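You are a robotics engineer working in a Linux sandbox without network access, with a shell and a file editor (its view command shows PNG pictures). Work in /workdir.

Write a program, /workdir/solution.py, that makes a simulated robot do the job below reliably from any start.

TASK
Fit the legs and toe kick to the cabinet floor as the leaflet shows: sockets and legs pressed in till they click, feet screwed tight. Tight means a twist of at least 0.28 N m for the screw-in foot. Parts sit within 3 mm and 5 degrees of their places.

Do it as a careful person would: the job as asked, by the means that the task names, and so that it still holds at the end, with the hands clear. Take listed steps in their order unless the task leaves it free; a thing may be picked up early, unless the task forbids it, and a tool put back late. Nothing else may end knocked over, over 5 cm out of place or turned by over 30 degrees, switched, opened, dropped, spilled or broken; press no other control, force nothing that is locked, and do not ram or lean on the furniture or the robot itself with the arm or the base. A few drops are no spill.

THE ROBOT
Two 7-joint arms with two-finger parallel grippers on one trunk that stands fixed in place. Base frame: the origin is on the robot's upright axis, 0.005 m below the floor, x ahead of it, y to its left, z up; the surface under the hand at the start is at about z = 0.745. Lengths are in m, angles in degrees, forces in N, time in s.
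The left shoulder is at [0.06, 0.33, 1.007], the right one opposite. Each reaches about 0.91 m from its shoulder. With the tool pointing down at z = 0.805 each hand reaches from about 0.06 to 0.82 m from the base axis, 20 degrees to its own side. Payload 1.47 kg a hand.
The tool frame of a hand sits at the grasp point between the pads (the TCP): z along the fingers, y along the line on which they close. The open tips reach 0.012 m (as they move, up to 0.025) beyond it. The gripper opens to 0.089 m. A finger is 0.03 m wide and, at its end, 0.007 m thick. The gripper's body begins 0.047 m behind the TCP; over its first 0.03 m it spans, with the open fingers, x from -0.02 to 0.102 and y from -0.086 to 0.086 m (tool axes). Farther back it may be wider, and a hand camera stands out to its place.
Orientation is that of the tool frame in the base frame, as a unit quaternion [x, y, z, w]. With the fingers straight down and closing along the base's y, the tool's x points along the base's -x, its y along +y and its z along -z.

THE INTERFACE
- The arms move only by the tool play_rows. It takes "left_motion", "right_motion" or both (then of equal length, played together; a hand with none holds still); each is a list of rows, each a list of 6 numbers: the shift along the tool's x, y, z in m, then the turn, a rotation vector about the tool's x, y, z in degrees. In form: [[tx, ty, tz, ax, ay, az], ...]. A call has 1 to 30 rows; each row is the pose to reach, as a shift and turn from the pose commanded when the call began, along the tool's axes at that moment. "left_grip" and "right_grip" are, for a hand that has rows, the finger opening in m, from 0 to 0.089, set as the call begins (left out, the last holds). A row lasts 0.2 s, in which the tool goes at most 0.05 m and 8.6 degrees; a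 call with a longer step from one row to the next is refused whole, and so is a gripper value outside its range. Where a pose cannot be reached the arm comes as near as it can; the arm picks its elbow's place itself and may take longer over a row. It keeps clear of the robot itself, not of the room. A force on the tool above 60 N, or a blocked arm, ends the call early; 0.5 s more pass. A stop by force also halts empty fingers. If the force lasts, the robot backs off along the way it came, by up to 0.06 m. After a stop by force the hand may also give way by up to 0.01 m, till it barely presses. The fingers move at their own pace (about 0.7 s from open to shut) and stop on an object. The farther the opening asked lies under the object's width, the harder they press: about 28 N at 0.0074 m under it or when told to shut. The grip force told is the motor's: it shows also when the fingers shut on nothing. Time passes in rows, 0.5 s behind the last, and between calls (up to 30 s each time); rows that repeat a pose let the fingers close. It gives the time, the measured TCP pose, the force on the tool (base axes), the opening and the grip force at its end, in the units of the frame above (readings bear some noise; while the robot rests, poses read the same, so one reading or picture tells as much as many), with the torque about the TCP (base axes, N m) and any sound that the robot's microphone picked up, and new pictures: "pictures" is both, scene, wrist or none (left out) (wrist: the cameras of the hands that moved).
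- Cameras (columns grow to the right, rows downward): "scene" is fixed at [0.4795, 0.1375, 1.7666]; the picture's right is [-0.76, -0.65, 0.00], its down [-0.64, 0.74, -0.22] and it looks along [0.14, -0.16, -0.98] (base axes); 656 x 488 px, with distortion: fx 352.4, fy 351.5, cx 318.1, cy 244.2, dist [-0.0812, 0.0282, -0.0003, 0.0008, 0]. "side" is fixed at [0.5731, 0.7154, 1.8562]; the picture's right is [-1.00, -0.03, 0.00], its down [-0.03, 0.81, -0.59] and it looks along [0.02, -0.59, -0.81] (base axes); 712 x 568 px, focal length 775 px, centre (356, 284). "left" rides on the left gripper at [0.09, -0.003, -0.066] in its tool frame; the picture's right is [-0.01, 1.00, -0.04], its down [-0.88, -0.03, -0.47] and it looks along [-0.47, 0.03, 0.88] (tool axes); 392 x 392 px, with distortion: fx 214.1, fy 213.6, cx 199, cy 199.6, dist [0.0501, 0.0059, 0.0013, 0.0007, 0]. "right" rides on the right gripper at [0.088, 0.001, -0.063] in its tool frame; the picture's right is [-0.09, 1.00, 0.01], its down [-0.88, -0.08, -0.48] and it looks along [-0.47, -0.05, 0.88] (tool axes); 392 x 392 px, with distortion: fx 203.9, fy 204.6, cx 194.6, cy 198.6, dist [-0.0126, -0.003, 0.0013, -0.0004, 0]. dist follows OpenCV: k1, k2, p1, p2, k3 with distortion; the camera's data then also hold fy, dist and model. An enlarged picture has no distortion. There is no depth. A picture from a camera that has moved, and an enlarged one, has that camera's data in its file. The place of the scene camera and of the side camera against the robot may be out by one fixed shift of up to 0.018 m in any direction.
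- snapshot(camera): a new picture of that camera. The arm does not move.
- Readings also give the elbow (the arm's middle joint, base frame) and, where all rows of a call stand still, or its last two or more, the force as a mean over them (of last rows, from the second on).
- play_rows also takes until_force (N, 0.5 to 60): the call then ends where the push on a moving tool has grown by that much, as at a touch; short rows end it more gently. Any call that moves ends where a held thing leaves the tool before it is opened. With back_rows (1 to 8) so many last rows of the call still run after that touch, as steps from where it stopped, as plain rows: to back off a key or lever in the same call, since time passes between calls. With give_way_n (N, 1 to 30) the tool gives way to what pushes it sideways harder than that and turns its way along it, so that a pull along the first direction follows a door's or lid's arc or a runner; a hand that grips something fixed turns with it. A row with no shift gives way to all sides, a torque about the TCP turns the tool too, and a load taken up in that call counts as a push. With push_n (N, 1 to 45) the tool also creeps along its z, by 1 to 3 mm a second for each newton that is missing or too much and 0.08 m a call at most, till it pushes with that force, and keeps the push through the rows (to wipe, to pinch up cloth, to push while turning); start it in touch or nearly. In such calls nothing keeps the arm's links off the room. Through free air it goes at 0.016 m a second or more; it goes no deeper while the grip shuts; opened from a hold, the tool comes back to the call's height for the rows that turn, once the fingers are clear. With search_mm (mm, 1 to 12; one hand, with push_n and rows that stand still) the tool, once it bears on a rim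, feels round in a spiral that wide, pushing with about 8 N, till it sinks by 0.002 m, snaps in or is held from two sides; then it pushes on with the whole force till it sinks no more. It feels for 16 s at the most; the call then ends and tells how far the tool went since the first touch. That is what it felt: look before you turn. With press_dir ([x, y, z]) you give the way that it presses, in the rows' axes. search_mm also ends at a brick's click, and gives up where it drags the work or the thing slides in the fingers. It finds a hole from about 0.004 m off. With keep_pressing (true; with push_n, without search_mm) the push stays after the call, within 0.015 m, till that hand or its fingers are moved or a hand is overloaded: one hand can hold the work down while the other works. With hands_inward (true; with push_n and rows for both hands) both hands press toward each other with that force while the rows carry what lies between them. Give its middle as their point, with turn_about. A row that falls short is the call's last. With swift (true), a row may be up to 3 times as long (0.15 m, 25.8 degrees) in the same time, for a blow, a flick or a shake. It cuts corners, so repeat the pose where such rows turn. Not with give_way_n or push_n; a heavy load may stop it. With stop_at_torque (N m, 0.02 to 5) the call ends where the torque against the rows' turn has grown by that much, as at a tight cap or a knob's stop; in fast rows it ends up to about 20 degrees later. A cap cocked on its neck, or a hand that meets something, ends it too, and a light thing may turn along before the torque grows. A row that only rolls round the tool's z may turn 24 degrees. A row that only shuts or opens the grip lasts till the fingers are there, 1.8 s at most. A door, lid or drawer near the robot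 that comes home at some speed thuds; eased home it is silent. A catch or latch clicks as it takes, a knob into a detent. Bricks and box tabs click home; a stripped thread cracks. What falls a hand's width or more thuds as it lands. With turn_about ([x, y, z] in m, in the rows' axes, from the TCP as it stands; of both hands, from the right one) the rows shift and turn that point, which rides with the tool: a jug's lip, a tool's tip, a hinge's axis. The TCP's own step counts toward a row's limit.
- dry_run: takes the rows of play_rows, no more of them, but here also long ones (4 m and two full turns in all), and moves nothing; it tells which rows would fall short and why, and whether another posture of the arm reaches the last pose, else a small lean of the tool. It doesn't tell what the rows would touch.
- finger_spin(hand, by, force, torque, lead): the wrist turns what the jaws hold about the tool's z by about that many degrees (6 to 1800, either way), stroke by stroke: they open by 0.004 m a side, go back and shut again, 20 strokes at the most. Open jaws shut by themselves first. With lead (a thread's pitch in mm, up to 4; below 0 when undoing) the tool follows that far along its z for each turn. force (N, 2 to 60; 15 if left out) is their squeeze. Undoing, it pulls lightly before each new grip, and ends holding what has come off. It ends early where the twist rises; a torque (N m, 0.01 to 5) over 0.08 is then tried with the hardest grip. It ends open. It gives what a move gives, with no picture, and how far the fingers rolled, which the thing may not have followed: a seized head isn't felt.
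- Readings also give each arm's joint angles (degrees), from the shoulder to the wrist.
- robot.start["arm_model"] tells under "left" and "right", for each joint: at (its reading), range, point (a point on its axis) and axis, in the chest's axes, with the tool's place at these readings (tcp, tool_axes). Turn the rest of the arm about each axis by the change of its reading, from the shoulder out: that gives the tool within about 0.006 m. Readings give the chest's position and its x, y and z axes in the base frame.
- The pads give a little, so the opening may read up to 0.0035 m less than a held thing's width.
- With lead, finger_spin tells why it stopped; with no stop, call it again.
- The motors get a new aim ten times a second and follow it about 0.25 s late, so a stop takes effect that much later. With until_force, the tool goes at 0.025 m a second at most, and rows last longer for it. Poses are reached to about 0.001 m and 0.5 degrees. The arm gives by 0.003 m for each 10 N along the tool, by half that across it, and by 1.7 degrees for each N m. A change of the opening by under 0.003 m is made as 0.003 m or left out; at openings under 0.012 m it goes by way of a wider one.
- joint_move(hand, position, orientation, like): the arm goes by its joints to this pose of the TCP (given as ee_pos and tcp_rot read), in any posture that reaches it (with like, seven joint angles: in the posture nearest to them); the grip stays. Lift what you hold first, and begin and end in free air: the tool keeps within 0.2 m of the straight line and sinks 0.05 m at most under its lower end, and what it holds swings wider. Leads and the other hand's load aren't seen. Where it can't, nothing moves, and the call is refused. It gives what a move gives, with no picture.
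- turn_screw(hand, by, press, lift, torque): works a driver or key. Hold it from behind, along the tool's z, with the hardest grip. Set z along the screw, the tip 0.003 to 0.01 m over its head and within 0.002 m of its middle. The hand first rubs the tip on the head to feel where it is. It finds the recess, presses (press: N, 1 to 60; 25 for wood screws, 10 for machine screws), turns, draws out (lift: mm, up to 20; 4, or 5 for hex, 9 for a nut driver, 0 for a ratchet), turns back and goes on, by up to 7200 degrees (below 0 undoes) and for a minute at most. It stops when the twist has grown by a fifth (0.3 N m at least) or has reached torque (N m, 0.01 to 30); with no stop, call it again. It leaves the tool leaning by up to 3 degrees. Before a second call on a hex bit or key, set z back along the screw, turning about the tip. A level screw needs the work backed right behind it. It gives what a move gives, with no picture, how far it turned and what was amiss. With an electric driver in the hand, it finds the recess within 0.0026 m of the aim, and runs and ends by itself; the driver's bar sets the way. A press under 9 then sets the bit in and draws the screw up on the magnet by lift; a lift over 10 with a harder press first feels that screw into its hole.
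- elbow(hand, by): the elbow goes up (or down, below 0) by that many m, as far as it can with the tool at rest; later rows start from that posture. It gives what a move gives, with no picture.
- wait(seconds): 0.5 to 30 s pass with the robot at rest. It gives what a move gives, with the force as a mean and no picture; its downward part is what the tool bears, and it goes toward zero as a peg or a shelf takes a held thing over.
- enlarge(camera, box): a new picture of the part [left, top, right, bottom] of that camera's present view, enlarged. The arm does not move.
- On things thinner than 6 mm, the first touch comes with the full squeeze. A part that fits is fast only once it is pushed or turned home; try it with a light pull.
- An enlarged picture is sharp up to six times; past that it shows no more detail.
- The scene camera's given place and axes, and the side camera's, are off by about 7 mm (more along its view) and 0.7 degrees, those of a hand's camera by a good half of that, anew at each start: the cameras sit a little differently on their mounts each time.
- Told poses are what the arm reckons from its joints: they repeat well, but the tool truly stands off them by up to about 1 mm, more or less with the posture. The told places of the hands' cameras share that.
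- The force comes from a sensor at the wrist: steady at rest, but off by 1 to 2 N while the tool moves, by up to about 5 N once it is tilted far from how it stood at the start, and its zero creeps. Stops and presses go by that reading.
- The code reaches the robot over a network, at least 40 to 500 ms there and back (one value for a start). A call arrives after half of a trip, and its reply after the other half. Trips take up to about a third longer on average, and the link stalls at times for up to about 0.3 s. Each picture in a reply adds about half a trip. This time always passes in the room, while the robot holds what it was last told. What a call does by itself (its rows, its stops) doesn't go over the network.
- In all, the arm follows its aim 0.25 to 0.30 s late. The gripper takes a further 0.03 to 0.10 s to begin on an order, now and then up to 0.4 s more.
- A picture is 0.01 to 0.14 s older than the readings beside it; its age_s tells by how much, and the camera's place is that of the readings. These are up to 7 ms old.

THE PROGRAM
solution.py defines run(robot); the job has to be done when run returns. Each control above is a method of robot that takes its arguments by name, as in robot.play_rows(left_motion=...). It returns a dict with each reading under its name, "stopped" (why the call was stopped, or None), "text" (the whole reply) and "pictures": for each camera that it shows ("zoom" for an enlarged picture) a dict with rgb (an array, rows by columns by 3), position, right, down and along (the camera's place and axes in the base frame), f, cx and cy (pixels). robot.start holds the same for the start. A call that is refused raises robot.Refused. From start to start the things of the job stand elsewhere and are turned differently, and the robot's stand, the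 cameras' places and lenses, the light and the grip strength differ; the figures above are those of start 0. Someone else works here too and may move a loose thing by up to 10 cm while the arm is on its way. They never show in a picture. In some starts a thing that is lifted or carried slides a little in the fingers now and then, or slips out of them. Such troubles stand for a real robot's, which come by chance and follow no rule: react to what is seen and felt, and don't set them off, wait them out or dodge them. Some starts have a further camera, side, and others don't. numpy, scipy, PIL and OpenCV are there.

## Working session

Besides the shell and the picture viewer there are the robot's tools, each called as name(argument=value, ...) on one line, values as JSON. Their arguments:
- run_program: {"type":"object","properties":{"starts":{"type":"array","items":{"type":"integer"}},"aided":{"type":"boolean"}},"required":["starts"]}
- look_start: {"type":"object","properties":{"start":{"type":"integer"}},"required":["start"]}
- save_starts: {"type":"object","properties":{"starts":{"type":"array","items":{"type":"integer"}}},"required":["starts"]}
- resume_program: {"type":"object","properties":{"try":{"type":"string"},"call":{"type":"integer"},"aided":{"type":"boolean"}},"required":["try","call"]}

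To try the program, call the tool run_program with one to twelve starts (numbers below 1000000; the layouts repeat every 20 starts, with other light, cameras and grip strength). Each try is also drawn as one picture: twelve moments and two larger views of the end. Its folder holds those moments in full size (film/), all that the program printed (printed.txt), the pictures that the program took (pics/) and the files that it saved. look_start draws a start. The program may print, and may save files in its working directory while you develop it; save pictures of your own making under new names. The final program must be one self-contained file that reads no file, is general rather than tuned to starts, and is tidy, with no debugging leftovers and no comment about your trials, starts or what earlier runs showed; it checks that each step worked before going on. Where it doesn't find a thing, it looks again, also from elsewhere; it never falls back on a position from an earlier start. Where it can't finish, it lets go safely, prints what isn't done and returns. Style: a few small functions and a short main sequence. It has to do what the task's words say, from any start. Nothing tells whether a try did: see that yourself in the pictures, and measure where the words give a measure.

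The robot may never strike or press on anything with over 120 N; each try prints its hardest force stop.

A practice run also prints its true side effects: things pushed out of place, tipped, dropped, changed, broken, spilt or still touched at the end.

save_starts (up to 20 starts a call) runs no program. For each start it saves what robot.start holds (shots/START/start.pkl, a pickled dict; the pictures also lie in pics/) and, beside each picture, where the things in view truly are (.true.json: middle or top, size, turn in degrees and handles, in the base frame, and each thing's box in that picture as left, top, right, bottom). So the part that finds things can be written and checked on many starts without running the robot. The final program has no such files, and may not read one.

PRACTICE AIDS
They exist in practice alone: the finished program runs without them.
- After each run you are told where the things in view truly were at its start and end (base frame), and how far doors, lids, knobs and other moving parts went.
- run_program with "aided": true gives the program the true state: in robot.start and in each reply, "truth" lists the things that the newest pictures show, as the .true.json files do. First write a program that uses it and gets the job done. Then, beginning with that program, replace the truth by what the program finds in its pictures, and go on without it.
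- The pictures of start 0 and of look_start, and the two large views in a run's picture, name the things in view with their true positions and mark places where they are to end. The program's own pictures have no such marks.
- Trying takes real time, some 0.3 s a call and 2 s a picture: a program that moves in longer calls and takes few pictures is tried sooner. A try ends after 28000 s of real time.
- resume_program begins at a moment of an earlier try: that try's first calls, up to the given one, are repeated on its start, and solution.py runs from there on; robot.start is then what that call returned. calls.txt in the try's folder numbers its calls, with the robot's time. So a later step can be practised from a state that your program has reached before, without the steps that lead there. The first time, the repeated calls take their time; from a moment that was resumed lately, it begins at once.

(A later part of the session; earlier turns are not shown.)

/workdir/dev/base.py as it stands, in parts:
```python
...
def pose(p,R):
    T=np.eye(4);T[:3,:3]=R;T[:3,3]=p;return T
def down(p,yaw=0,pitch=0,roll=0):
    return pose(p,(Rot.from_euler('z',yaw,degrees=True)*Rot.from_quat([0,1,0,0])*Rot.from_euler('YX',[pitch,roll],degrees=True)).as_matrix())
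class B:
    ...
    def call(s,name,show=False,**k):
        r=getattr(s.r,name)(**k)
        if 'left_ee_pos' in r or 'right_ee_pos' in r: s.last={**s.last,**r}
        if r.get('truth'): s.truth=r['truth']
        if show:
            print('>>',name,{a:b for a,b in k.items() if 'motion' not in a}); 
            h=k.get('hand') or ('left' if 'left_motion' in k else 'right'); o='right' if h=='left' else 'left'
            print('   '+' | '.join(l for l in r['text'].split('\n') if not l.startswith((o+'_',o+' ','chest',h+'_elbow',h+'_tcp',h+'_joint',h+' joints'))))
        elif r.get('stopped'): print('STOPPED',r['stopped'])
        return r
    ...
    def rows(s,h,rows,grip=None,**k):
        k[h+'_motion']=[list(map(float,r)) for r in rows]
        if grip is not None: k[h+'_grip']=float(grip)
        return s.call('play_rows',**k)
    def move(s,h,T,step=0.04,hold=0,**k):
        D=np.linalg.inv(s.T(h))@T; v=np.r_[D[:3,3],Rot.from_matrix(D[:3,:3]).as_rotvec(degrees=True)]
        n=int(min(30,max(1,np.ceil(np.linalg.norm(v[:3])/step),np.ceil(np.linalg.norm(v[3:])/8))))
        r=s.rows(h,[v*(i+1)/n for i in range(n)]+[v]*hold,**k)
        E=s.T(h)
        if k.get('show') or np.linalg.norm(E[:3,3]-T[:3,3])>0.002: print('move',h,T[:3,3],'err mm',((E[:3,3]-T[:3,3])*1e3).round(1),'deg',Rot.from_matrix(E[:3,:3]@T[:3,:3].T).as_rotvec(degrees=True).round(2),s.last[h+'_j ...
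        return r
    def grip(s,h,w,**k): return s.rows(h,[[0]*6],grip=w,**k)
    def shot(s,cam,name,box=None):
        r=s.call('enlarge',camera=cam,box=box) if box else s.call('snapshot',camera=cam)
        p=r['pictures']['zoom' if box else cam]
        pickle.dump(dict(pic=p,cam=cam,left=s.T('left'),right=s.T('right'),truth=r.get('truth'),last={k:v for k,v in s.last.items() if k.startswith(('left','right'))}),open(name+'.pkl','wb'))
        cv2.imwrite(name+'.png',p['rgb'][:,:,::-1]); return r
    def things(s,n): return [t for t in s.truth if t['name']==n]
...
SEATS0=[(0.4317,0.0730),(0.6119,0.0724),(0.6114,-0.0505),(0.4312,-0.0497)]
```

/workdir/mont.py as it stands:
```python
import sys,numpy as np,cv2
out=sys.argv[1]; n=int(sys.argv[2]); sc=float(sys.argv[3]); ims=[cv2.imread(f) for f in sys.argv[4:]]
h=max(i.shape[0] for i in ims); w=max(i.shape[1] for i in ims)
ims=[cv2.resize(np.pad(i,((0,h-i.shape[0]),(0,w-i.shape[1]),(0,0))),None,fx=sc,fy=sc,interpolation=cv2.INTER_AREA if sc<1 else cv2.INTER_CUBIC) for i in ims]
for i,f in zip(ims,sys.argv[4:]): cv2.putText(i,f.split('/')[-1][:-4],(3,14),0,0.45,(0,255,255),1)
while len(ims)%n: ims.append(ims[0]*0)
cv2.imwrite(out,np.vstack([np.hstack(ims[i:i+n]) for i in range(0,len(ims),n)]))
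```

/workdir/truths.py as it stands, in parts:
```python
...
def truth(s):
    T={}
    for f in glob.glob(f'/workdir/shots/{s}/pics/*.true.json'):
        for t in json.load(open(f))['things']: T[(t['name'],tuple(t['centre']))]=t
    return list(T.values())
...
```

resume_program(try="006_start0", call=60, aided=true)

```text
start 0: the program ran to its end; ended at 269 s after 89 calls; force stops 0; side effects: none; picture: runs/007_start0/film.png
truly, at the start (base frame, m): cabinet floor panel middle [0.521, -0.009, 0.754], turned 180.0 degrees; toe kick middle [0.723, -0.021, 0.81], turned -98.0 degrees; leg socket middle [0.565, 0.294, 0.775], turned 86.0 degrees; leg socket middle [0.557, 0.187, 0.775], turned 86.0 degrees; leg socket middle [0.473, 0.3, 0.775], turned 86.0 degrees; leg socket middle [0.465, 0.194, 0.775], turned 86.0 degrees; cabinet leg middle [0.581, -0.273, 0.789], turned -148.0 degrees; cabinet leg middle [0.572, -0.364, 0.789], turned 157.0 degrees; cabinet leg middle [0.7, -0.273, 0.785], turned -85.0 degrees; cabinet leg middle [0.787, -0.348, 0.762], turned -152.0 degrees; screw-in foot middle [0.421, -0.256, 0.77], turned -57.0 degrees; screw-in foot middle [0.411, -0.347, 0.77], turned 114.0 degrees; screw-in foot middle [0.51, -0.265, 0.77], turned 157.0 degrees; screw-in foot middle [0.509, -0.443, 0.764], turned 48.0 degrees; leg parts board middle [0.515, -0.312, 0.756], turned -96.0 degrees; leg socket parts board middle [0.515, 0.244, 0.756], turned -94.0 degrees
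truly, at the end (base frame, m): cabinet floor panel middle [0.523, -0.023, 0.754], turned -178.0 degrees; toe kick middle [0.723, -0.021, 0.81], turned -98.0 degrees; leg socket middle [0.614, -0.062, 0.771], turned -179.0 degrees; leg socket middle [0.611, 0.061, 0.771], turned -178.0 degrees; leg socket middle [0.443, -0.072, 0.781], turned 178.0 degrees; leg socket middle [0.431, 0.056, 0.771], turned -178.0 degrees; cabinet leg middle [0.435, 0.076, 0.807], turned 178.0 degrees; cabinet leg middle [0.615, 0.015, 0.805], turned 163.0 degrees; cabinet leg middle [0.611, -0.047, 0.83], turned -86.0 degrees; cabinet leg middle [0.787, -0.348, 0.762], turned -152.0 degrees; screw-in foot middle [0.42, -0.256, 0.77], turned -57.0 degrees; screw-in foot middle [0.411, -0.347, 0.77], turned 114.0 degrees; screw-in foot middle [0.51, -0.265, 0.77], turned 157.0 degrees; screw-in foot middle [0.509, -0.443, 0.764], turned 48.0 degrees; toe kick parts board middle [0.738, -0.023, 0.763], turned -98.0 degrees; leg socket parts board middle [0.515, 0.244, 0.756], turned -94.0 degrees
0.4, -89.4, 62.1, -72.6, 99.5, 149.7]
move right [0.6134 0.0724 0.862 ] err mm [ -1.8 -53.9  73.7] deg [ 0.49 -0.32 -0.97] [175.1, -70.6, -89.4, 63.2, -72.8, 98.5, 150.6]
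>> play_rows {'until_force': 6}
   time_s: 217.7 | right_ee_pos: [0.6121, 0.0195, 0.9286] | right_ft_force: [-0.2, -0.5, -0.8] | right_moment: [0.08, -0.05, 0.01] | right_grip_width: 0.0339 | right_grip_force: 28.0 | right hand out of reach, approached as far as the arm can: row 3 (row 3: joint 1 at its end (1 is at the shoulder); short by 0.006 m and 0.0 degrees)
move right [0.6134 0.0724 0.83  ] err mm [ -1.3 -52.9  98.6] deg [ 0.49 -0.32 -0.97] [175.1, -71.1, -89.8, 63.5, -73.1, 97.9, 150.8]
>> play_rows {'push_n': 45, 'search_mm': 4}
   time_s: 230.5 | right_ee_pos: [0.6132, 0.0201, 0.8483] | right_ft_force: [-0.5, -0.4, -0.9] | right_mean force: [-0.28, -0.47, -0.93] | right_moment: [0.07, -0.07, -0.01] | right_grip_width: 0.0339 | right_grip_force: 28.0
move right [0.6119 0.0724 0.94  ] err mm [  0.3 -39.8 -69.8] deg [ 0.49 -0.32 -0.81] [175.2, -75.0, -93.5, 66.6, -74.9, 92.2, 152.6]
>> play_rows {'right_grip': 0.0}
   time_s: 239.4 | right_ee_pos: [0.7003, -0.2736, 0.8124] | right_ft_force: [-0.3, -0.4, -0.4] | right_mean force: [-0.4, -0.44, -0.44] | right_moment: [0.07, -0.08, -0.01] | right_grip_width: 0.0345 | right_grip_force: 27.7
>> play_rows {'until_force': 6}
   time_s: 248.3 | right_ee_pos: [0.6113, -0.0476, 0.8575] | right_ft_force: [-0.5, -0.6, -0.3] | right_moment: [0.11, -0.05, 0.0] | right_grip_width: 0.0345 | right_grip_force: 27.9 | stopped in row 5 (right hand): the force on the tool changed by as much as was asked; the commanded pose now lies on the row's line, as far along as the tool got
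move right [ 0.6114 -0.0475  0.83  ] err mm [-0.1 -0.1 27.5] deg [ 0.16  0.32 -0.16] [160.0, -75.3, -91.5, 81.1, -74.9, 90.9, 151.3]
>> play_rows {'push_n': 45, 'search_mm': 4}
   time_s: 265.7 | right_ee_pos: [0.6113, -0.0473, 0.8573] | right_ft_force: [-1.2, -1.2, 7.9] | right_mean force: [-0.54, -0.74, 6.75] | right_moment: [0.06, 0.01, -0.03] | right_grip_width: 0.0345 | right_grip_force: 27.9 | the right tool went since the first touch: [-0.0001, 0.0001, -0.0001]
move right [ 0.6114 -0.0505  0.94  ] err mm [-0.3  0.3 -5.9] deg [-0.16  0.49  0.65] [162.2, -67.5, -90.1, 74.8, -67.9, 96.2, 147.5]
[([0.435, 0.076, 0.807], 178.0, 86), ([0.615, 0.015, 0.805], 163.0, 8), ([0.611, -0.047, 0.83], -86.0, 0), ([0.787, -0.348, 0.762], -152.0, 90), ([0.523, -0.023, 0.754], -178.0, 0)]
```

```bash
cd /workdir; R=$(ls -d runs/* | tail -1); head -c -2500 $R/printed.txt; cd $R; python3 ../../mont.py ../../v/a.png 3 0.8 lying*.png s.png
```

```text
>> play_rows {'until_force': 6}
   time_s: 91.9 | left_ee_pos: [0.6115, 0.072, 0.8007] | left_ft_force: [-0.4, -0.1, 0.3] | left_moment: [0.06, -0.04, 0.01] | left_grip_width: 0.0461 | left_grip_force: 28.1 | stopped in row 5 (left hand): the force on the tool changed by as much as was asked; the commanded pose now lies on the row's line, as far along as the tool got
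move left [0.6119 0.0724 0.795 ] err mm [-0.4 -0.4  5.7] deg [ 0.    0.   -0.07] [38.4, 38.8, -16.5, 92.0, 13.2, 51.1, -73.3]
>> play_rows {'push_n': 45, 'give_way_n': 3}
   time_s: 95.7 | left_ee_pos: [0.6125, 0.0718, 0.7913] | left_ft_force: [-4.8, 1.2, 46.2] | left_mean force: [-5.18, 1.99, 34.42] | left_moment: [0.2, 0.22, 0.23] | left_grip_width: 0.0461 | left_grip_force: 28.1 | heard: snap
[0.6125, 0.0718, 0.7913] [-4.5, 1.4, 46.0]
>> play_rows {'until_force': 6}
   time_s: 116.6 | left_ee_pos: [0.6137, -0.051, 0.8084] | left_ft_force: [-0.3, 0.0, 1.2] | left_moment: [0.0, 0.03, 0.0] | left_grip_width: 0.0461 | left_grip_force: 27.6 | stopped in row 5 (left hand): the force on the tool changed by as much as was asked; the commanded pose now lies on the row's line, as far along as the tool got
move left [ 0.6129 -0.0505  0.795 ] err mm [ 0.8 -0.5 13.4] deg [-0.08 -0.24  0.09] [27.7, 50.5, 10.8, 69.3, -9.6, 60.8, -50.9]
>> play_rows {'push_n': 45, 'search_mm': 4}
   time_s: 124.1 | left_ee_pos: [0.6099, -0.0474, 0.7981] | left_ft_force: [0.4, -0.8, -0.1] | left_mean force: [-1.4, 0.4, 9.52] | left_moment: [-0.03, -0.02, 0.0] | left_grip_width: 0.0461 | left_grip_force: 28.1 | the left tool went since the first touch: [-0.0034, 0.0034, -0.0103] | heard: snap | stopped in row 15 (left hand): it sank and bears again, or is held from two sides; the commanded pose is now the measured one
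[0.6099, -0.0474, 0.7981] [-0.5, 0.3, 0.6]
>> play_rows {'until_force': 6}
   time_s: 144.9 | left_ee_pos: [0.432, -0.0485, 0.8082] | left_ft_force: [-0.3, 0.0, 0.6] | left_moment: [0.03, 0.0, 0.02] | left_grip_width: 0.0455 | left_grip_force: 27.2 | stopped in row 3 (left hand): the force on the tool changed by as much as was asked; the commanded pose now lies on the row's line, as far along as the tool got
move left [ 0.4312 -0.0487  0.795 ] err mm [ 0.8  0.2 13.2] deg [-0.33  0.16  0.03] [1.1, 34.2, 48.8, 112.1, -33.5, 48.9, -20.3]
>> play_rows {'push_n': 45, 'search_mm': 4}
   time_s: 155.7 | left_ee_pos: [0.4406, -0.0441, 0.808] | left_ft_force: [0.7, 0.5, 6.9] | left_mean force: [-0.81, -0.09, 7.96] | left_moment: [0.12, 0.14, -0.01] | left_grip_width: 0.0455 | left_grip_force: 27.1 | the left tool went since the first touch: [0.0087, 0.0044, -0.0001]
[0.4407, -0.0445, 0.808] [0.7, -0.1, 6.7]
[([0.611, -0.045, 0.771], 179.0, 0), ([0.612, 0.078, 0.771], 180.0, 0), ([0.44, -0.045, 0.782], 176.0, 0), ([0.432, 0.078, 0.771], 180.0, 0), ([0.521, -0.004, 0.754], 180.0, 0)]
move right [ 0.68 -0.4   0.87] err mm [-15.7  -4.1   6.8] deg [ 0.13  0.49 -1.63] [117.4, -89.9, -75.5, 93.5, -89.4, 94.9, -175.4]
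>> play_rows {'right_grip': 0.0}
   time_s: 184.9 | right_ee_pos: [0.581, -0.2727, 0.8168] | right_ft_force: [-0.3, -0.5, -0.3] | right_mean force: [-0.35, -0.56, -0.45] | right_moment: [0.06, -0.06, 0.0] | right_grip_width: 0.0348 | right_grip_force: 27.9
>> play_rows {'until_force': 6}
   time_s: 195.2 | right_ee_pos: [0.431, 0.0733, 0.8578] | right_ft_force: [-0.4, -0.8, 0.2] | right_moment: [0.06, 0.0, 0.0] | right_grip_width: 0.0348 | right_grip_force: 27.4 | stopped in row 4 (right hand): the force on the tool changed by as much as was asked; the commanded pose now lies on the row's line, as far along as the tool got
move right [0.4317 0.073  0.83  ] err mm [-0.7  0.3 27.8] deg [-0.49 -0.16 -0.32] [167.5, -61.6, -96.9, 102.2, -63.4, 78.7, 175.4]
>> play_rows {'push_n': 45, 'give_way_n': 3}
   time_s: 199.1 | right_ee_pos: [0.4317, 0.0833, 0.829] | right_ft_force: [-0.8, -1.6, 43.5] | right_mean force: [-1.13, 0.38, 29.83] | right_moment: [-0.37, -0.04, -0.03] | right_grip_width: 0.0345 | right_grip_force: 27.1
move right [0.4317 0.073  0.94  ] err mm [ -1.6  -6.9 -29. ] deg [-0.65  0.81 -0.16] [166.1, -53.8, -95.5, 99.9, -54.1, 80.6, 171.0]
>> play_rows {'right_grip': 0.0}
   time_s: 209.2 | right_ee_pos: [0.5725, -0.3645, 0.8168] | right_ft_force: [0.1, -0.6, -0.4] | right_mean force: [-0.04, -0.62, -0.45] | right_moment: [0.09, -0.01, 0.0] | right_grip_width: 0.0345 | right_grip_force: 27.7
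move right [0.6134 0.0724 0.94  ] err mm [ -2.9 -55.8   0.7] deg [ 0.08  0.08 -0.32] [175.6, -70.2, -89.3, 62.2, -72.5, 99.7, 149.8]
move right [0.6134 0.0724 0.875 ] err mm [ -2.  -55.4  63.6] deg [ 0.08  0.08 -0.32] [175.7, -7
```

View /workdir/v/a.png

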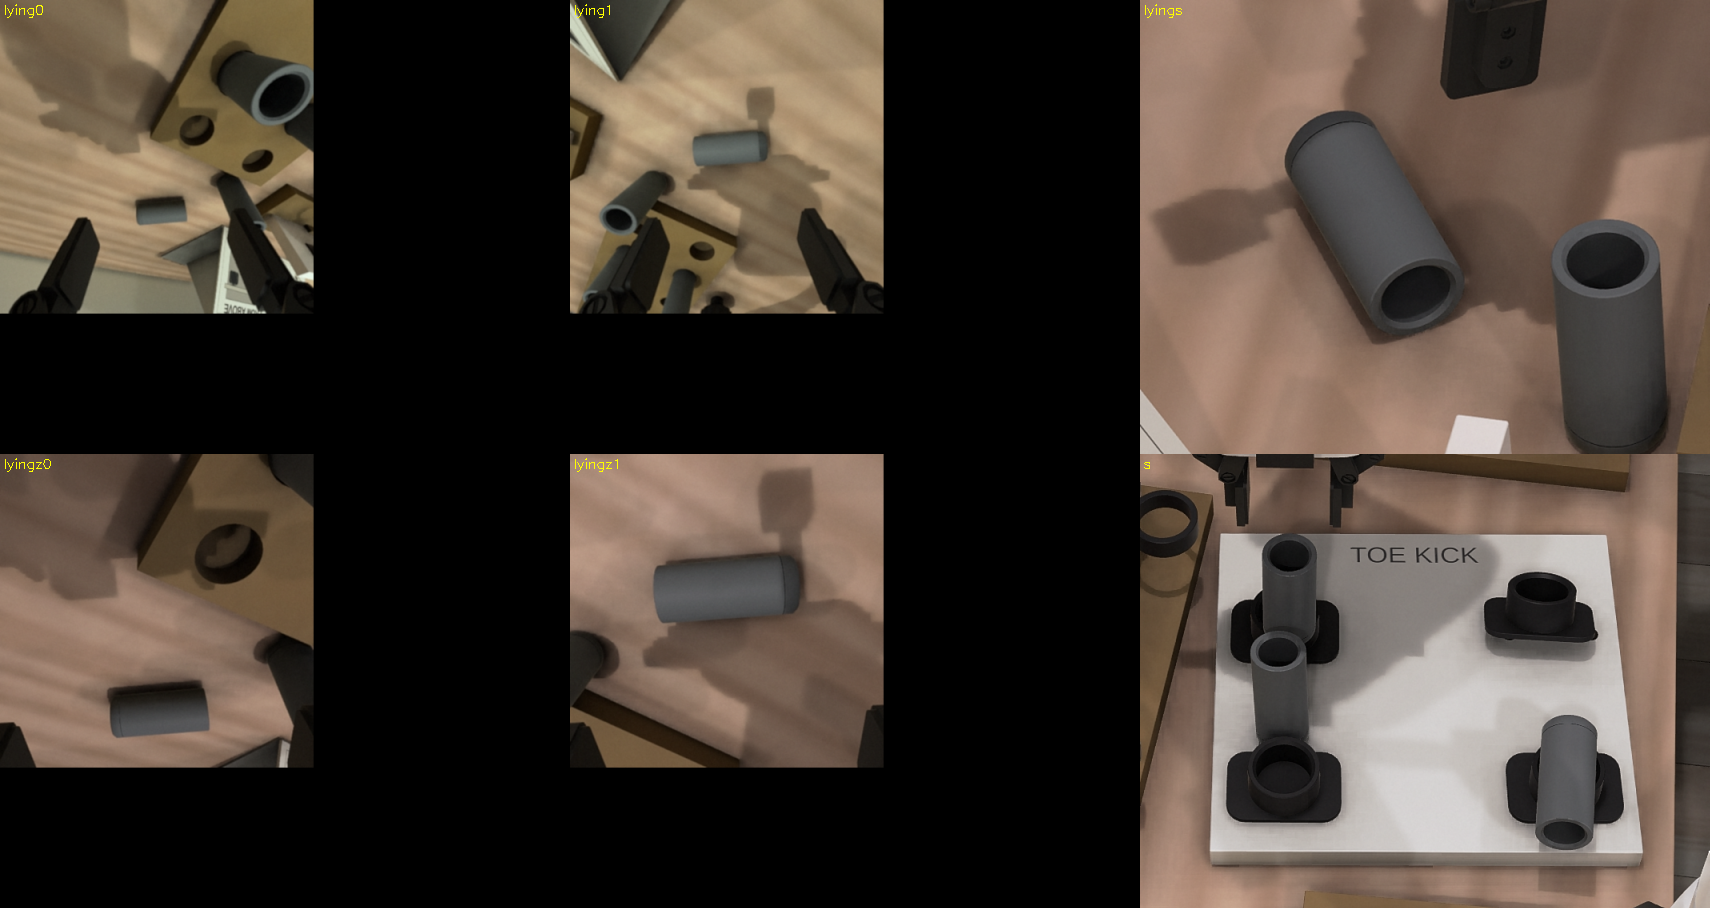

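```bash
cd /workdir
cat >> dev/base.py <<'E'
class Kin:
    def __init__(s,start,h):
        m=start['arm_model'][h]; s.at=np.radians(m['at']); s.lim=np.radians(m['range']); s.P=np.array(m['point'])+start['chest position']; s.A=np.array(m['axis']); s.A/=np.linalg.norm(s.A,axis=1)[:,None]
        s.T0=pose(np.array(m['tcp'])+start['chest position'],np.array(m['tool_axes']).T)
    def fk(s,q):
        T=np.eye(4); P=[];A=[]
        for p,a,R in zip(s.P,s.A,Rot.from_rotvec(s.A*(q-s.at)[:,None]).as_matrix()):
            P.append(T[:3,:3]@p+T[:3,3]); A.append(T[:3,:3]@a); T=T@pose(p-R@p,R)
        return T@s.T0,np.array(P),np.array(A)
    def ik(s,T):
        best=None
        w=T[:3,3]-0.2*T[:3,2]-s.P[0]
        for q7 in(-2,0,2):
            q=np.array([np.arctan2(w[1],w[0])*s.A[0,2],0.3,0,1.8,0,1.0,q7])
            for i in range(60):
                F,P,A=s.fk(q); e=np.r_[T[:3,3]-F[:3,3],0.2*Rot.from_matrix(T[:3,:3]@F[:3,:3].T).as_rotvec()]
                if np.linalg.norm(e)<3e-4: return q
                J=np.r_[np.cross(A,F[:3,3]-P).T,0.2*A.T]; J[:,2]*=0.1; d=J.T@np.linalg.solve(J@J.T+1e-4*np.eye(6),e); d[2]*=0.1
                q=np.clip(q+d*min(1,0.5/abs(d).max()),s.lim[:,0]+0.1,s.lim[:,1]-0.1)
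def jm(b,h,T,start0):
    q=Kin(start0,h).ik(T)
    if q is None: print('NO IK',T[:3,3]); return b.move(h,T)
    t=b.last['time_s']; r=b.call('joint_move',hand=h,position=T[:3,3].tolist(),orientation=Rot.from_matrix(T[:3,:3]).as_quat().tolist(),like=np.degrees(q).tolist())
    if b.n<6: print('jm',np.degrees(q).round(),r[h+'_joint angles'],((b.T(h)[:3,3]-T[:3,3])*1e3).round(1),round(r['time_s']-t,1))
    b.n+=1
E
python3 - <<'E' >> dev/base.py
import pickle
d=pickle.load(open('/workdir/shots/0/start.pkl','rb')); print('S0=',{k:d[k] for k in('arm_model','chest position')})
E
cat > dev/e4.py <<'E'
def run(robot):
    b=B(robot); J=lambda h,T:jm(b,h,T,S0)
    J('left',down([0.4,0.35,0.98],30))
    for i,(p,yaw,pitch) in enumerate([([0.5,0,0.98],0,20),([0.5,0.02,0.93],70,15),([0.48,0.0,0.95],180,25),([0.48,0.0,0.9],110,0)]):
        J('right',down(p,yaw,pitch)); b.shot('right',f'calR{i}')
    for i,(p,yaw,pitch) in enumerate([([0.66,-0.08,0.93],0,0),([0.7,-0.12,0.95],80,15),([0.7,-0.02,0.98],-8,20)]):
        J('right',down(p,yaw,pitch)); b.shot('right',f'kick{i}'); b.shot('right',f'kickz{i}',[90,90,300,300])
    for i,(p,yaw,pitch) in enumerate([([0.50,-0.45,0.83],0,0),([0.51,-0.49,0.80],90,-25),([0.47,-0.3,0.9],0,25)]):
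        J('right',down([p[0],p[1],0.95],yaw,pitch)); b.move('right',down(p,yaw,pitch)); b.shot('right',f'foot{i}'); b.shot('right',f'footz{i}',[90,110,300,320]); b.move('right',down([p[0],p[1],0.95],yaw,pitch))
    J('right',down([0.45,-0.35,0.98],30))
    def lower(h,x,y,z,yaw,end):
        b.move(h,down([x,y,z+0.003],yaw),step=0.02,hold=1); b.move(h,down([x,y,z],yaw),hold=1); b.move(h,down([x,y,end],yaw),step=0.003,until_force=6,show=True)
    for (x,y),(sx,sy) in zip([(0.465,0.194),(0.557,0.187),(0.565,0.294),(0.473,0.300)],SEATS0):
        J('left',down([x,y,0.87],176)); b.move('left',down([x,y,0.798],176),step=0.02,hold=1,grip=0.07); b.grip('left',0)
        b.move('left',down([x,y,0.87],176)); J('left',down([sx,sy,0.87],89.75)); lower('left',sx,sy,0.805,89.75,0.79)
        b.rows('left',[Z]*15,show=True,push_n=45,give_way_n=3)
        b.rows('left',[Z]*8,show=True,push_n=1,give_way_n=1)
        b.grip('left',0.06); b.rows('left',[[0,0,-0.04,0,0,0],[0,0,-0.08,0,0,0]])
    J('left',down([0.4,0.35,0.98],30)); b.shot('scene','s'); print([(t['centre'],t['yaw'],t['tilt']) for t in b.things('leg socket')+b.things('cabinet floor panel')])
E
cat dev/base.py dev/e4.py > solution.py
```

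```text
(no output)
```

run_program(starts=[0], aided=true)

```text
start 0: the program ran to its end; ended at 161 s after 84 calls; force stops 0; side effects: none; picture: runs/008_start0/film.png
truly, at the start (base frame, m): cabinet floor panel middle [0.521, -0.009, 0.754], turned 180.0 degrees; toe kick middle [0.723, -0.021, 0.81], turned -98.0 degrees; leg socket middle [0.565, 0.294, 0.775], turned 86.0 degrees; leg socket middle [0.557, 0.187, 0.775], turned 86.0 degrees; leg socket middle [0.473, 0.3, 0.775], turned 86.0 degrees; leg socket middle [0.465, 0.194, 0.775], turned 86.0 degrees; cabinet leg middle [0.581, -0.273, 0.789], turned -148.0 degrees; cabinet leg middle [0.572, -0.364, 0.789], turned 157.0 degrees; cabinet leg middle [0.7, -0.273, 0.785], turned -85.0 degrees; cabinet leg middle [0.787, -0.348, 0.762], turned -152.0 degrees; screw-in foot middle [0.421, -0.256, 0.77], turned -57.0 degrees; screw-in foot middle [0.411, -0.347, 0.77], turned 114.0 degrees; screw-in foot middle [0.51, -0.265, 0.77], turned 157.0 degrees; screw-in foot middle [0.509, -0.443, 0.764], turned 48.0 degrees; leg parts board middle [0.515, -0.312, 0.756], turned -96.0 degrees; leg socket parts board middle [0.515, 0.244, 0.756], turned -94.0 degrees
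truly, at the end (base frame, m): cabinet floor panel middle [0.515, -0.005, 0.754], turned 180.0 degrees; toe kick middle [0.723, -0.021, 0.81], turned -98.0 degrees; leg socket middle [0.616, -0.055, 0.782], turned -6.0 degrees; leg socket middle [0.61, 0.075, 0.782], turned -5.0 degrees; leg socket middle [0.428, -0.044, 0.782], turned -6.0 degrees; leg socket middle [0.425, 0.077, 0.771], turned 0.0 degrees; cabinet leg middle [0.581, -0.273, 0.789], turned -148.0 degrees; cabinet leg middle [0.572, -0.364, 0.789], turned 157.0 degrees; cabinet leg middle [0.7, -0.273, 0.785], turned -85.0 degrees; cabinet leg middle [0.787, -0.348, 0.762], turned -152.0 degrees; screw-in foot middle [0.421, -0.256, 0.77], turned -57.0 degrees; screw-in foot middle [0.411, -0.347, 0.77], turned 114.0 degrees; screw-in foot middle [0.51, -0.265, 0.77], turned 157.0 degrees; screw-in foot middle [0.509, -0.443, 0.764], turned 48.0 degrees; leg parts board middle [0.515, -0.312, 0.756], turned -96.0 degrees; leg socket parts board middle [0.513, 0.243, 0.756], turned -94.0 degrees
27, 11.37] | left_moment: [0.03, -0.11, -0.01] | left_grip_width: 0.0455 | left_grip_force: 27.2
>> play_rows {'until_force': 6}
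   time_s: 124.0 | left_ee_pos: [0.6117, -0.0502, 0.8044] | left_ft_force: [-0.3, -0.3, 0.4] | left_moment: [0.04, -0.05, 0.0] | left_grip_width: 0.0455 | left_grip_force: 27.8 | stopped in row 3 (left hand): the force on the tool changed by as much as was asked; the commanded pose now lies on the row's line, as far along as the tool got
move left [ 0.6114 -0.0505  0.79  ] err mm [ 0.3  0.3 14.4] deg [ 0.16 -0.   -0.07] [33.4, 50.2, 1.8, 69.7, -1.7, 60.3, -54.9]
>> play_rows {'push_n': 45, 'give_way_n': 3}
   time_s: 128.3 | left_ee_pos: [0.6163, -0.0549, 0.8013] | left_ft_force: [-0.4, -0.2, 0.3] | left_mean force: [-2.96, 1.75, 34.34] | left_moment: [0.05, -0.06, 0.01] | left_grip_width: 0.0455 | left_grip_force: 27.6 | stops so far: 1 | stopped in row 15 (left hand): the arm was blocked; the commanded pose is now the measured one
>> play_rows {'push_n': 1, 'give_way_n': 1}
   time_s: 130.7 | left_ee_pos: [0.6163, -0.055, 0.8013] | left_ft_force: [-0.6, -0.1, 0.2] | left_mean force: [-0.45, -0.07, 0.95] | left_moment: [0.04, -0.05, 0.01] | left_grip_width: 0.0455 | left_grip_force: 27.1 | stops so far: 1
>> play_rows {'until_force': 6}
   time_s: 148.4 | left_ee_pos: [0.4316, -0.05, 0.8043] | left_ft_force: [0.1, -0.3, 0.5] | left_moment: [0.03, 0.04, 0.01] | left_grip_width: 0.0455 | left_grip_force: 27.3 | stops so far: 1 | stopped in row 3 (left hand): the force on the tool changed by as much as was asked; the commanded pose now lies on the row's line, as far along as the tool got
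move left [ 0.4312 -0.0497  0.79  ] err mm [ 0.4 -0.3 14.3] deg [-0.08 -0.08 -0.07] [43.6, 24.2, 2.1, 113.7, -1.3, 42.1, -43.8]
>> play_rows {'push_n': 45, 'give_way_n': 3}
   time_s: 152.2 | left_ee_pos: [0.4364, -0.0552, 0.8012] | left_ft_force: [-1.5, 1.9, 46.8] | left_mean force: [-2.19, 2.23, 36.39] | left_moment: [0.15, 0.24, 0.06] | left_grip_width: 0.0455 | left_grip_force: 27.3 | stops so far: 1
>> play_rows {'push_n': 1, 'give_way_n': 1}
   time_s: 154.6 | left_ee_pos: [0.4276, -0.0468, 0.8016] | left_ft_force: [-0.1, -0.5, 1.4] | left_mean force: [0.81, -1.31, 10.26] | left_moment: [0.03, 0.05, 0.02] | left_grip_width: 0.0455 | left_grip_force: 27.1 | stops so far: 1
[([0.616, -0.055, 0.782], -6.0, 0), ([0.61, 0.075, 0.782], -5.0, 0), ([0.428, -0.044, 0.782], -6.0, 0), ([0.425, 0.077, 0.771], 0.0, 0), ([0.515, -0.005, 0.754], 180.0, 0)]
```

```bash
cd /workdir; R=$(ls -d runs/* | tail -1); head -c 2600 $R/printed.txt; tail -1 $R/calls.txt; cd $R; python3 ../../mont.py ../../v/a.png 3 1 kickz*.png footz*.png
```

```text
jm [  -3.  -26.    0.  140.    0.   66. -153.] [-3.5, -25.7, 0.2, 139.5, 0.0, 66.2, -153.3] [ 0.5  0.1 -0.1] 2.5
jm [  32.   31.    0.   71.   10.   95. -149.] [31.2, 31.1, 1.4, 71.2, 9.9, 94.8, -148.4] [-0.1  0.5 -0.9] 2.5
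jm [ 42.  31.  -0.  79.  -7.  83. 153.] [43.6, 30.7, -3.0, 79.8, -5.6, 82.6, 152.1] [ 0.  -0.6 -0.5] 7.3
jm [ 43.   2.  -0. 124. -28.  38.  62.] [37.0, 2.4, 5.9, 123.6, -28.0, 38.6, 62.5] [0.1 0.2 0. ] 3.1
jm [ 38.  16.  -0. 108.   0.  56. 108.] [35.2, 15.9, 3.2, 108.2, -1.2, 55.9, 109.2] [ 0.1 -0.5  0.5] 2.4
jm [  23.   39.    0.   69.   -0.   73. -157.] [21.3, 38.6, 2.0, 68.5, -1.2, 72.9, -156.8] [-0.2  0.2 -0.2] 6.5
NO IK [ 0.7  -0.12  0.95]
move right [ 0.7  -0.12  0.95] err mm [-21.7  21.2 -10.7] deg [  5.78  -7.18 -43.7 ] [-1.2, 71.9, 89.7, 41.4, -79.9, 110.0, -175.0]
NO IK [ 0.7  -0.02  0.98]
move right [ 0.7  -0.02  0.98] err mm [-21.9 -72.  -38. ] deg [  0.44 -13.35  40.45] [4.2, 71.8, 88.1, 32.9, -80.0, 111.5, -174.5]
NO IK [ 0.47 -0.3   0.95]
>> play_rows {'until_force': 6}
   time_s: 77.2 | left_ee_pos: [0.432, 0.0731, 0.7955] | left_ft_force: [-0.4, 0.1, 0.4] | left_moment: [0.0, -0.04, 0.01] | left_grip_width: 0.0461 | left_grip_force: 27.7 | stopped in row 6 (left hand): the force on the tool changed by as much as was asked; the commanded pose now lies on the row's line, as far along as the tool got
move left [0.4317 0.073  0.79  ] err mm [0.3 0.1 5.5] deg [ 0.16 -0.    0.09] [31.7, 13.2, 2.9, 132.2, -1.2, 34.7, -54.7]
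>> play_rows {'push_n': 45, 'give_way_n': 3}
   time_s: 81.0 | left_ee_pos: [0.4318, 0.0727, 0.791] | left_ft_force: [-2.3, 1.5, 45.5] | left_mean force: [-4.57, 3.24, 37.29] | left_moment: [0.11, 0.14, 0.02] | left_grip_width: 0.0461 | left_grip_force: 27.7 | heard: snap
>> play_rows {'push_n': 1, 'give_way_n': 1}
   time_s: 83.4 | left_ee_pos: [0.4255, 0.0772, 0.791] | left_ft_force: [2.5, -2.3, -0.1] | left_mean force: [2.86, -2.14, 8.5] | left_moment: [0.26, 0.25, 0.04] | left_grip_width: 0.0461 | left_grip_force: 27.9
>> play_rows {'until_force': 6}
   time_s: 99.9 | left_ee_pos: [0.6128, 0.0724, 0.8046] | left_ft_force: [-0.3, -0.5, 0.7] | left_moment: [0.08, -0.04, 0.0] | left_grip_width: 0.0461 | left_grip_force: 27.1 | stopped in row 3 (left hand): the force on the tool changed by as much as was asked; the commanded pose now lies on the row's line, as far along as the tool got
move left [0.6119 0.0724 0.79  ] err mm [ 0.9  0.  14.6] deg [-0.08 -0.08 -0.15] [23.2, 37.3, 2.2, 92.1, -1.7, 50.5, -64.3]
>> play_rows {'push_n': 45, 'give_way_n': 3}
   time_s: 103.7 | left_ee_pos: [0.6172, 0.0694, 0.80184 160.4 s snapshot
```

View /workdir/v/a.png

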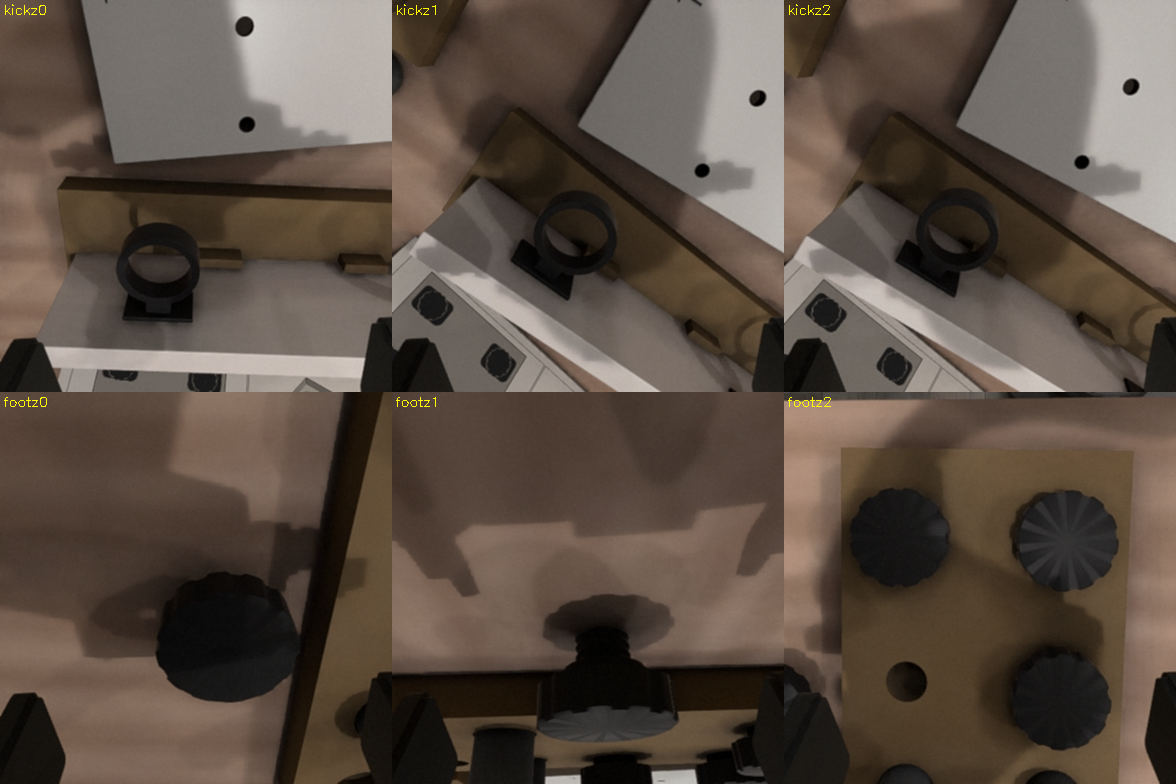

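```bash
cd /workdir; grep -n joint_move runs/008_start0/calls.txt | sed -n 8,12p; cat >> dev/base.py <<'E'
def press(b,h):
    T0=b.T(h); R=T0[:3,:3]; sent=np.zeros(3); F=np.zeros(3)
    for i in range(14):
        d=np.r_[(sent[:2]+F[:2]/2500)*min(2,(F[2]+9)/max(F[2],1))-sent[:2],-0.004]
        r=b.rows(h,[np.r_[R.T@d,0,0,0]]); sent+=d; F=np.array(r[h+'_ft_force'])
        print('  press',(sent*1e3).round(1),((b.T(h)[:3,3]-T0[:3,3])*1e3).round(1),F,r.get('heard',''),r['stopped'] or '')
        if r.get('heard') or F[2]>46 or r['stopped']: break
    if not r['stopped']: b.rows(h,[np.r_[R.T@(b.T(h)[:3,3]-T0[:3,3]-sent),0,0,0]*k for k in(0.5,1)])
    print('  after',((b.T(h)[:3,3]-T0[:3,3])*1e3).round(1),b.last[h+'_ft_force'],b.last[h+'_joint angles'])
def lower(b,h,x,y,z,yaw,end,f=6):
    b.move(h,down([x,y,z+0.003],yaw),step=0.02,hold=1); b.move(h,down([x,y,z],yaw),hold=1); b.rows(h,[[0,0,d,0,0,0] for d in np.arange(0.002,z-end,0.002)],until_force=f); print('lower',b.last[h+'_ee_pos'],b.last.get('heard') if 'heard' in b.last['text'] else '')
def up(b,h,z):
    T=b.T(h); T[2,3]=z; b.move(h,T)
E
sed -i "s/elif r.get('stopped'): print/elif r.get('stopped') and 'until_force' not in k: print/" dev/base.py
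cat > dev/e5.py <<'E'
def run(robot):
    b=B(robot); b.n=10; J=lambda h,T:jm(b,h,T,S0)
    for (x,y),(sx,sy) in zip([(0.465,0.194),(0.557,0.187),(0.565,0.294),(0.473,0.300)],SEATS0):
        J('left',down([x,y,0.87],176)); b.move('left',down([x,y,0.798],176),step=0.02,hold=1,grip=0.07); b.grip('left',0)
        b.move('left',down([x,y,0.87],176)); J('left',down([sx,sy,0.87],89.75)); lower(b,'left',sx,sy,0.807,89.75,0.79)
        b.grip('left',0.06); up(b,'left',0.825); b.grip('left',0.03); lower(b,'left',sx,sy,0.822,89.75,0.80,3); press(b,'left'); up(b,'left',0.88)
    J('left',down([0.4,0.35,0.98],30)); b.shot('scene','s'); print([(t['centre'],t['yaw'],t['tilt']) for t in b.things('leg socket')+b.things('cabinet floor panel')])
    for i,((x,y,top),(sx,sy)) in enumerate(zip([(0.581,-0.273,0.829),(0.572,-0.364,0.829),(0.7,-0.273,0.8245)],[SEATS0[0],SEATS0[2],SEATS0[3]])):
        J('right',down([x,y,0.94],180)); b.move('right',down([x,y,top+0.04],180),grip=0.06); b.shot('right',f'lhov{i}',[90,110,300,320]);b.move('right',down([x,y,top-0.010],180),step=0.02,hold=1); b.grip('right',0)
        up(b,'right',0.94); J('right',down([sx,sy,0.94],180)); up(b,'right',0.88); b.shot('right',f'lover{i}'); sx+=0.001*i
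        lower(b,'right',sx,sy,0.865,180,0.83)
        b.grip('right',0.05); up(b,'right',0.885); b.grip('right',0.018); sx-=0.001*i; lower(b,'right',sx,sy,0.88,180,0.86,3); press(b,'right'); up(b,'right',0.94)
    J('right',down([0.45,-0.35,0.98],180))
    b.shot('side','s',[300,220,520,400]); print([(t['centre'],t['yaw'],t['tilt']) for t in b.things('cabinet leg')+b.things('cabinet floor panel')])
E
cat dev/base.py dev/e5.py > solution.py
```

```text
24:24 44.8 s joint_move
34:34 59.8 s joint_move
35:35 64.8 s joint_move
39:39 72.3 s joint_move
47:47 88.2 s joint_move
```

resume_program(try="008_start0", call=34, aided=true)

```text
start 0: the program crashed; ended at 127 s after 44 calls; force stops 0; side effects: legs socket2 is still touched; picture: runs/009_start0/film.png
truly, at the start (base frame, m): cabinet floor panel middle [0.521, -0.009, 0.754], turned 180.0 degrees; toe kick middle [0.723, -0.021, 0.81], turned -98.0 degrees; leg socket middle [0.565, 0.294, 0.775], turned 86.0 degrees; leg socket middle [0.557, 0.187, 0.775], turned 86.0 degrees; leg socket middle [0.473, 0.3, 0.775], turned 86.0 degrees; leg socket middle [0.465, 0.194, 0.775], turned 86.0 degrees; cabinet leg middle [0.581, -0.273, 0.789], turned -148.0 degrees; cabinet leg middle [0.572, -0.364, 0.789], turned 157.0 degrees; cabinet leg middle [0.7, -0.273, 0.785], turned -85.0 degrees; cabinet leg middle [0.787, -0.348, 0.762], turned -152.0 degrees; screw-in foot middle [0.421, -0.256, 0.77], turned -57.0 degrees; screw-in foot middle [0.411, -0.347, 0.77], turned 114.0 degrees; screw-in foot middle [0.51, -0.265, 0.77], turned 157.0 degrees; screw-in foot middle [0.509, -0.443, 0.764], turned 48.0 degrees; leg parts board middle [0.515, -0.312, 0.756], turned -96.0 degrees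; leg socket parts board middle [0.515, 0.244, 0.756], turned -94.0 degrees
truly, at the end (base frame, m): cabinet floor panel middle [0.474, 0.009, 0.754], turned -174.0 degrees; toe kick middle [0.723, -0.021, 0.81], turned -98.0 degrees; leg socket middle [0.56, 0.306, 0.775], turned 88.0 degrees; leg socket middle [0.554, 0.099, 0.773], turned 5.0 degrees; leg socket middle [0.468, 0.309, 0.775], turned 88.0 degrees; leg socket middle [0.376, 0.081, 0.771], turned 5.0 degrees; cabinet leg middle [0.581, -0.273, 0.789], turned -148.0 degrees; cabinet leg middle [0.572, -0.364, 0.789], turned 157.0 degrees; cabinet leg middle [0.7, -0.273, 0.785], turned -85.0 degrees; cabinet leg middle [0.787, -0.348, 0.762], turned -152.0 degrees; screw-in foot middle [0.421, -0.256, 0.77], turned -57.0 degrees; screw-in foot middle [0.411, -0.347, 0.77], turned 114.0 degrees; screw-in foot middle [0.51, -0.265, 0.77], turned 157.0 degrees; screw-in foot middle [0.509, -0.443, 0.764], turned 48.0 degrees; leg socket parts board middle [0.512, 0.254, 0.756], turned -92.0 degrees; leg parts board middle [0.515, -0.312, 0.756], turned -96.0 degrees
 0.0732, 0.8161] 
  press [ 0.  0. -4.] [ 0.5 -0.1 -0.1] [-2.1  1.8  8.5]  
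  press [-1.7  1.4 -8. ] [ 0.3  0.  -0.2] [-0.9  1.2 14.1]  
  press [ -3.3   3.1 -12. ] [ 0.   0.1 -0.3] [-1.8  0.7 20.7]  
  press [ -5.8   4.9 -16. ] [-1.6  0.8 -0.5] [-3.4  0.1 27. ]  
  press [ -9.6   6.6 -20. ] [-2.8  1.2 -0.8] [-2.  -0.8 30.9]  
STOPPED stopped in row 1 (left hand): the held thing left the tool; the commanded pose is now the measured one
  press [-13.4   8.1 -24. ] [-12.9   4.4 -18.2] [-0.7 -0.2  2.1] snap stopped in row 1 (left hand): the held thing left the tool; the commanded pose is now the measured one
  after [-12.9   4.4 -18.2] [-0.7, -0.2, 2.1] [25.0, 10.8, 10.0, 135.6, -3.3, 33.3, -53.3]
lower [0.6132, 0.0719, 0.8042] 
move left [0.6119 0.0724 0.822 ] err mm [ 0.6 -0.6  2.9] deg [-0.   -0.16  0.09] [23.7, 35.5, 1.7, 91.3, -1.3, 53.1, -64.2]
lower [0.6123, 0.0715, 0.8249] 
  press [ 0.  0. -4.] [-0.1  0.6  0. ] [0.2 0.5 5.9]  
  press [ 0.2  0.4 -8. ] [0.5 0.5 0. ] [-2.8  1.1 11.8]  
  press [ -1.7   1.5 -12. ] [0.6 0.7 0. ] [-2.5  1.  16.3]  
  press [ -4.2   2.9 -16. ] [-4.5  1.1 -7.2] [-1.8 -1.1  4.3]  
  press [ -9.8   5.  -20. ] [-11.2   4.8 -18.9] [-2.2 -1.8  4.8]  
  press [-21.4   8.5 -24. ] [-20.8   7.8 -21. ] [-0.3 -3.2  4.2]  
  press [-42.9  14.4 -28. ] [-41.6  15.6 -24.6] [ 2.2 -0.2  4.9]  
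  press [-84.1  28.6 -32. ] [-78.7  27.8 -25. ] [ 6.2 -2.7  7.4]  
Traceback (most recent call last):
  File "solution.py", line 85, in run
    b.grip('left',0.06); up(b,'left',0.825); b.grip('left',0.03); lower(b,'left',sx,sy,0.822,89.75,0.80,3); press(b,'left'); up(b,'left',0.88)
                                                                                                            ~~~~~^^^^^^^^^^
  File "solution.py", line 71, in press
    r=b.rows(h,[np.r_[R.T@d,0,0,0]]); sent+=d; F=np.array(r[h+'_ft_force'])
  File "solution.py", line 24, in rows
    return s.call('play_rows',**k)
           ~~~~~~^^^^^^^^^^^^^^^^^
  File "solution.py", line 11, in call
    r=getattr(s.r,name)(**k)
Refused: row 1 steps farther than a row can; nothing moved
```

```bash
cd /workdir; R=$(ls -d runs/* | tail -1); head -c -2000 $R/printed.txt | tr -s ' '; tail -1 $R/calls.txt
```

```text
lower [0.4317, 0.0733, 0.7956] 
lower [0.4318, 0.0732, 0.8161] 
 press [ 0. 0. -4.] [ 0.5 -0.1 -0.1] [-2.1 1.8 8.5] 
 press [-1.7 1.4 -8. ] [ 0.3 0. -0.2] [-0.9 1.2 14.1] 
 press [ -3.3 3.1 -12. ] [ 0. 0.1 -0.3] [-1.8 0.7 20.7] 
 press [ -5.8 4.9 -16. ] [-1.6 0.8 -0.5] [-3.4 0.1 27. ] 
 press [ -9.6 6.6 -20. ] [-2.8 1.2 -0.8] [-2. -0.8 30.9] 
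STOPPED stopped in row 1 (left hand): the held thing left the tool; the commanded pose is now the measured one
 press [-13.4 8.1 -24. ] [-12.9 4.4 -18.2] [-0.7 -0.2 77 126.9 s play_rows
```

```bash
cd /workdir
cat >> dev/base.py <<'E'
def press(b,h,force=44):
    F,P,A=Kin(S0,h).fk(np.radians(b.last[h+'_joint angles'])); T0=b.T(h); R=T0[:3,:3]
    J=R.T@np.cross(A,F[:3,3]-P).T; C=J@np.diag(1/np.array([1500,1500,1000,1000,1000,800,800]))@J.T+np.diag([1.5e-4,1.5e-4,3e-4])
    d=C@R.T@[0,0,-1.]
    for f in (20,8,8,8,6):
        r=b.rows(h,[np.r_[d*f*k,0,0,0] for k in(0.5,1)]); print('  press',((b.T(h)[:3,3]-T0[:3,3])*1e3).round(1),r[h+'_ft_force'],r.get('heard',''),r['stopped'] or '')
        if r['stopped']: return
    sunk=R.T@(b.T(h)[:3,3]-T0[:3,3])
    r=b.rows(h,[np.r_[-d*50*k,0,0,0] for k in(0.3,0.6,1)]); print('  after',((b.T(h)[:3,3]-T0[:3,3])*1e3).round(1),r[h+'_ft_force'])
E
sed -i "s/b.grip('left',0.06); up(b,'left',0.825); b.grip('left',0.03); lower(b,'left',sx,sy,0.822,89.75,0.80,3); press(b,'left'); up/press(b,'left'); b.grip('left',0.06); up/; s/0.798\]/0.795]/; s/sy,0.807,89.75,0.79)/sy,0.804,89.75,0.785)/; s/b.grip('right',0.018)/b.grip('right',0.0)/" dev/e5.py; cat dev/base.py dev/e5.py > solution.py
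```

```text
(no output)
```

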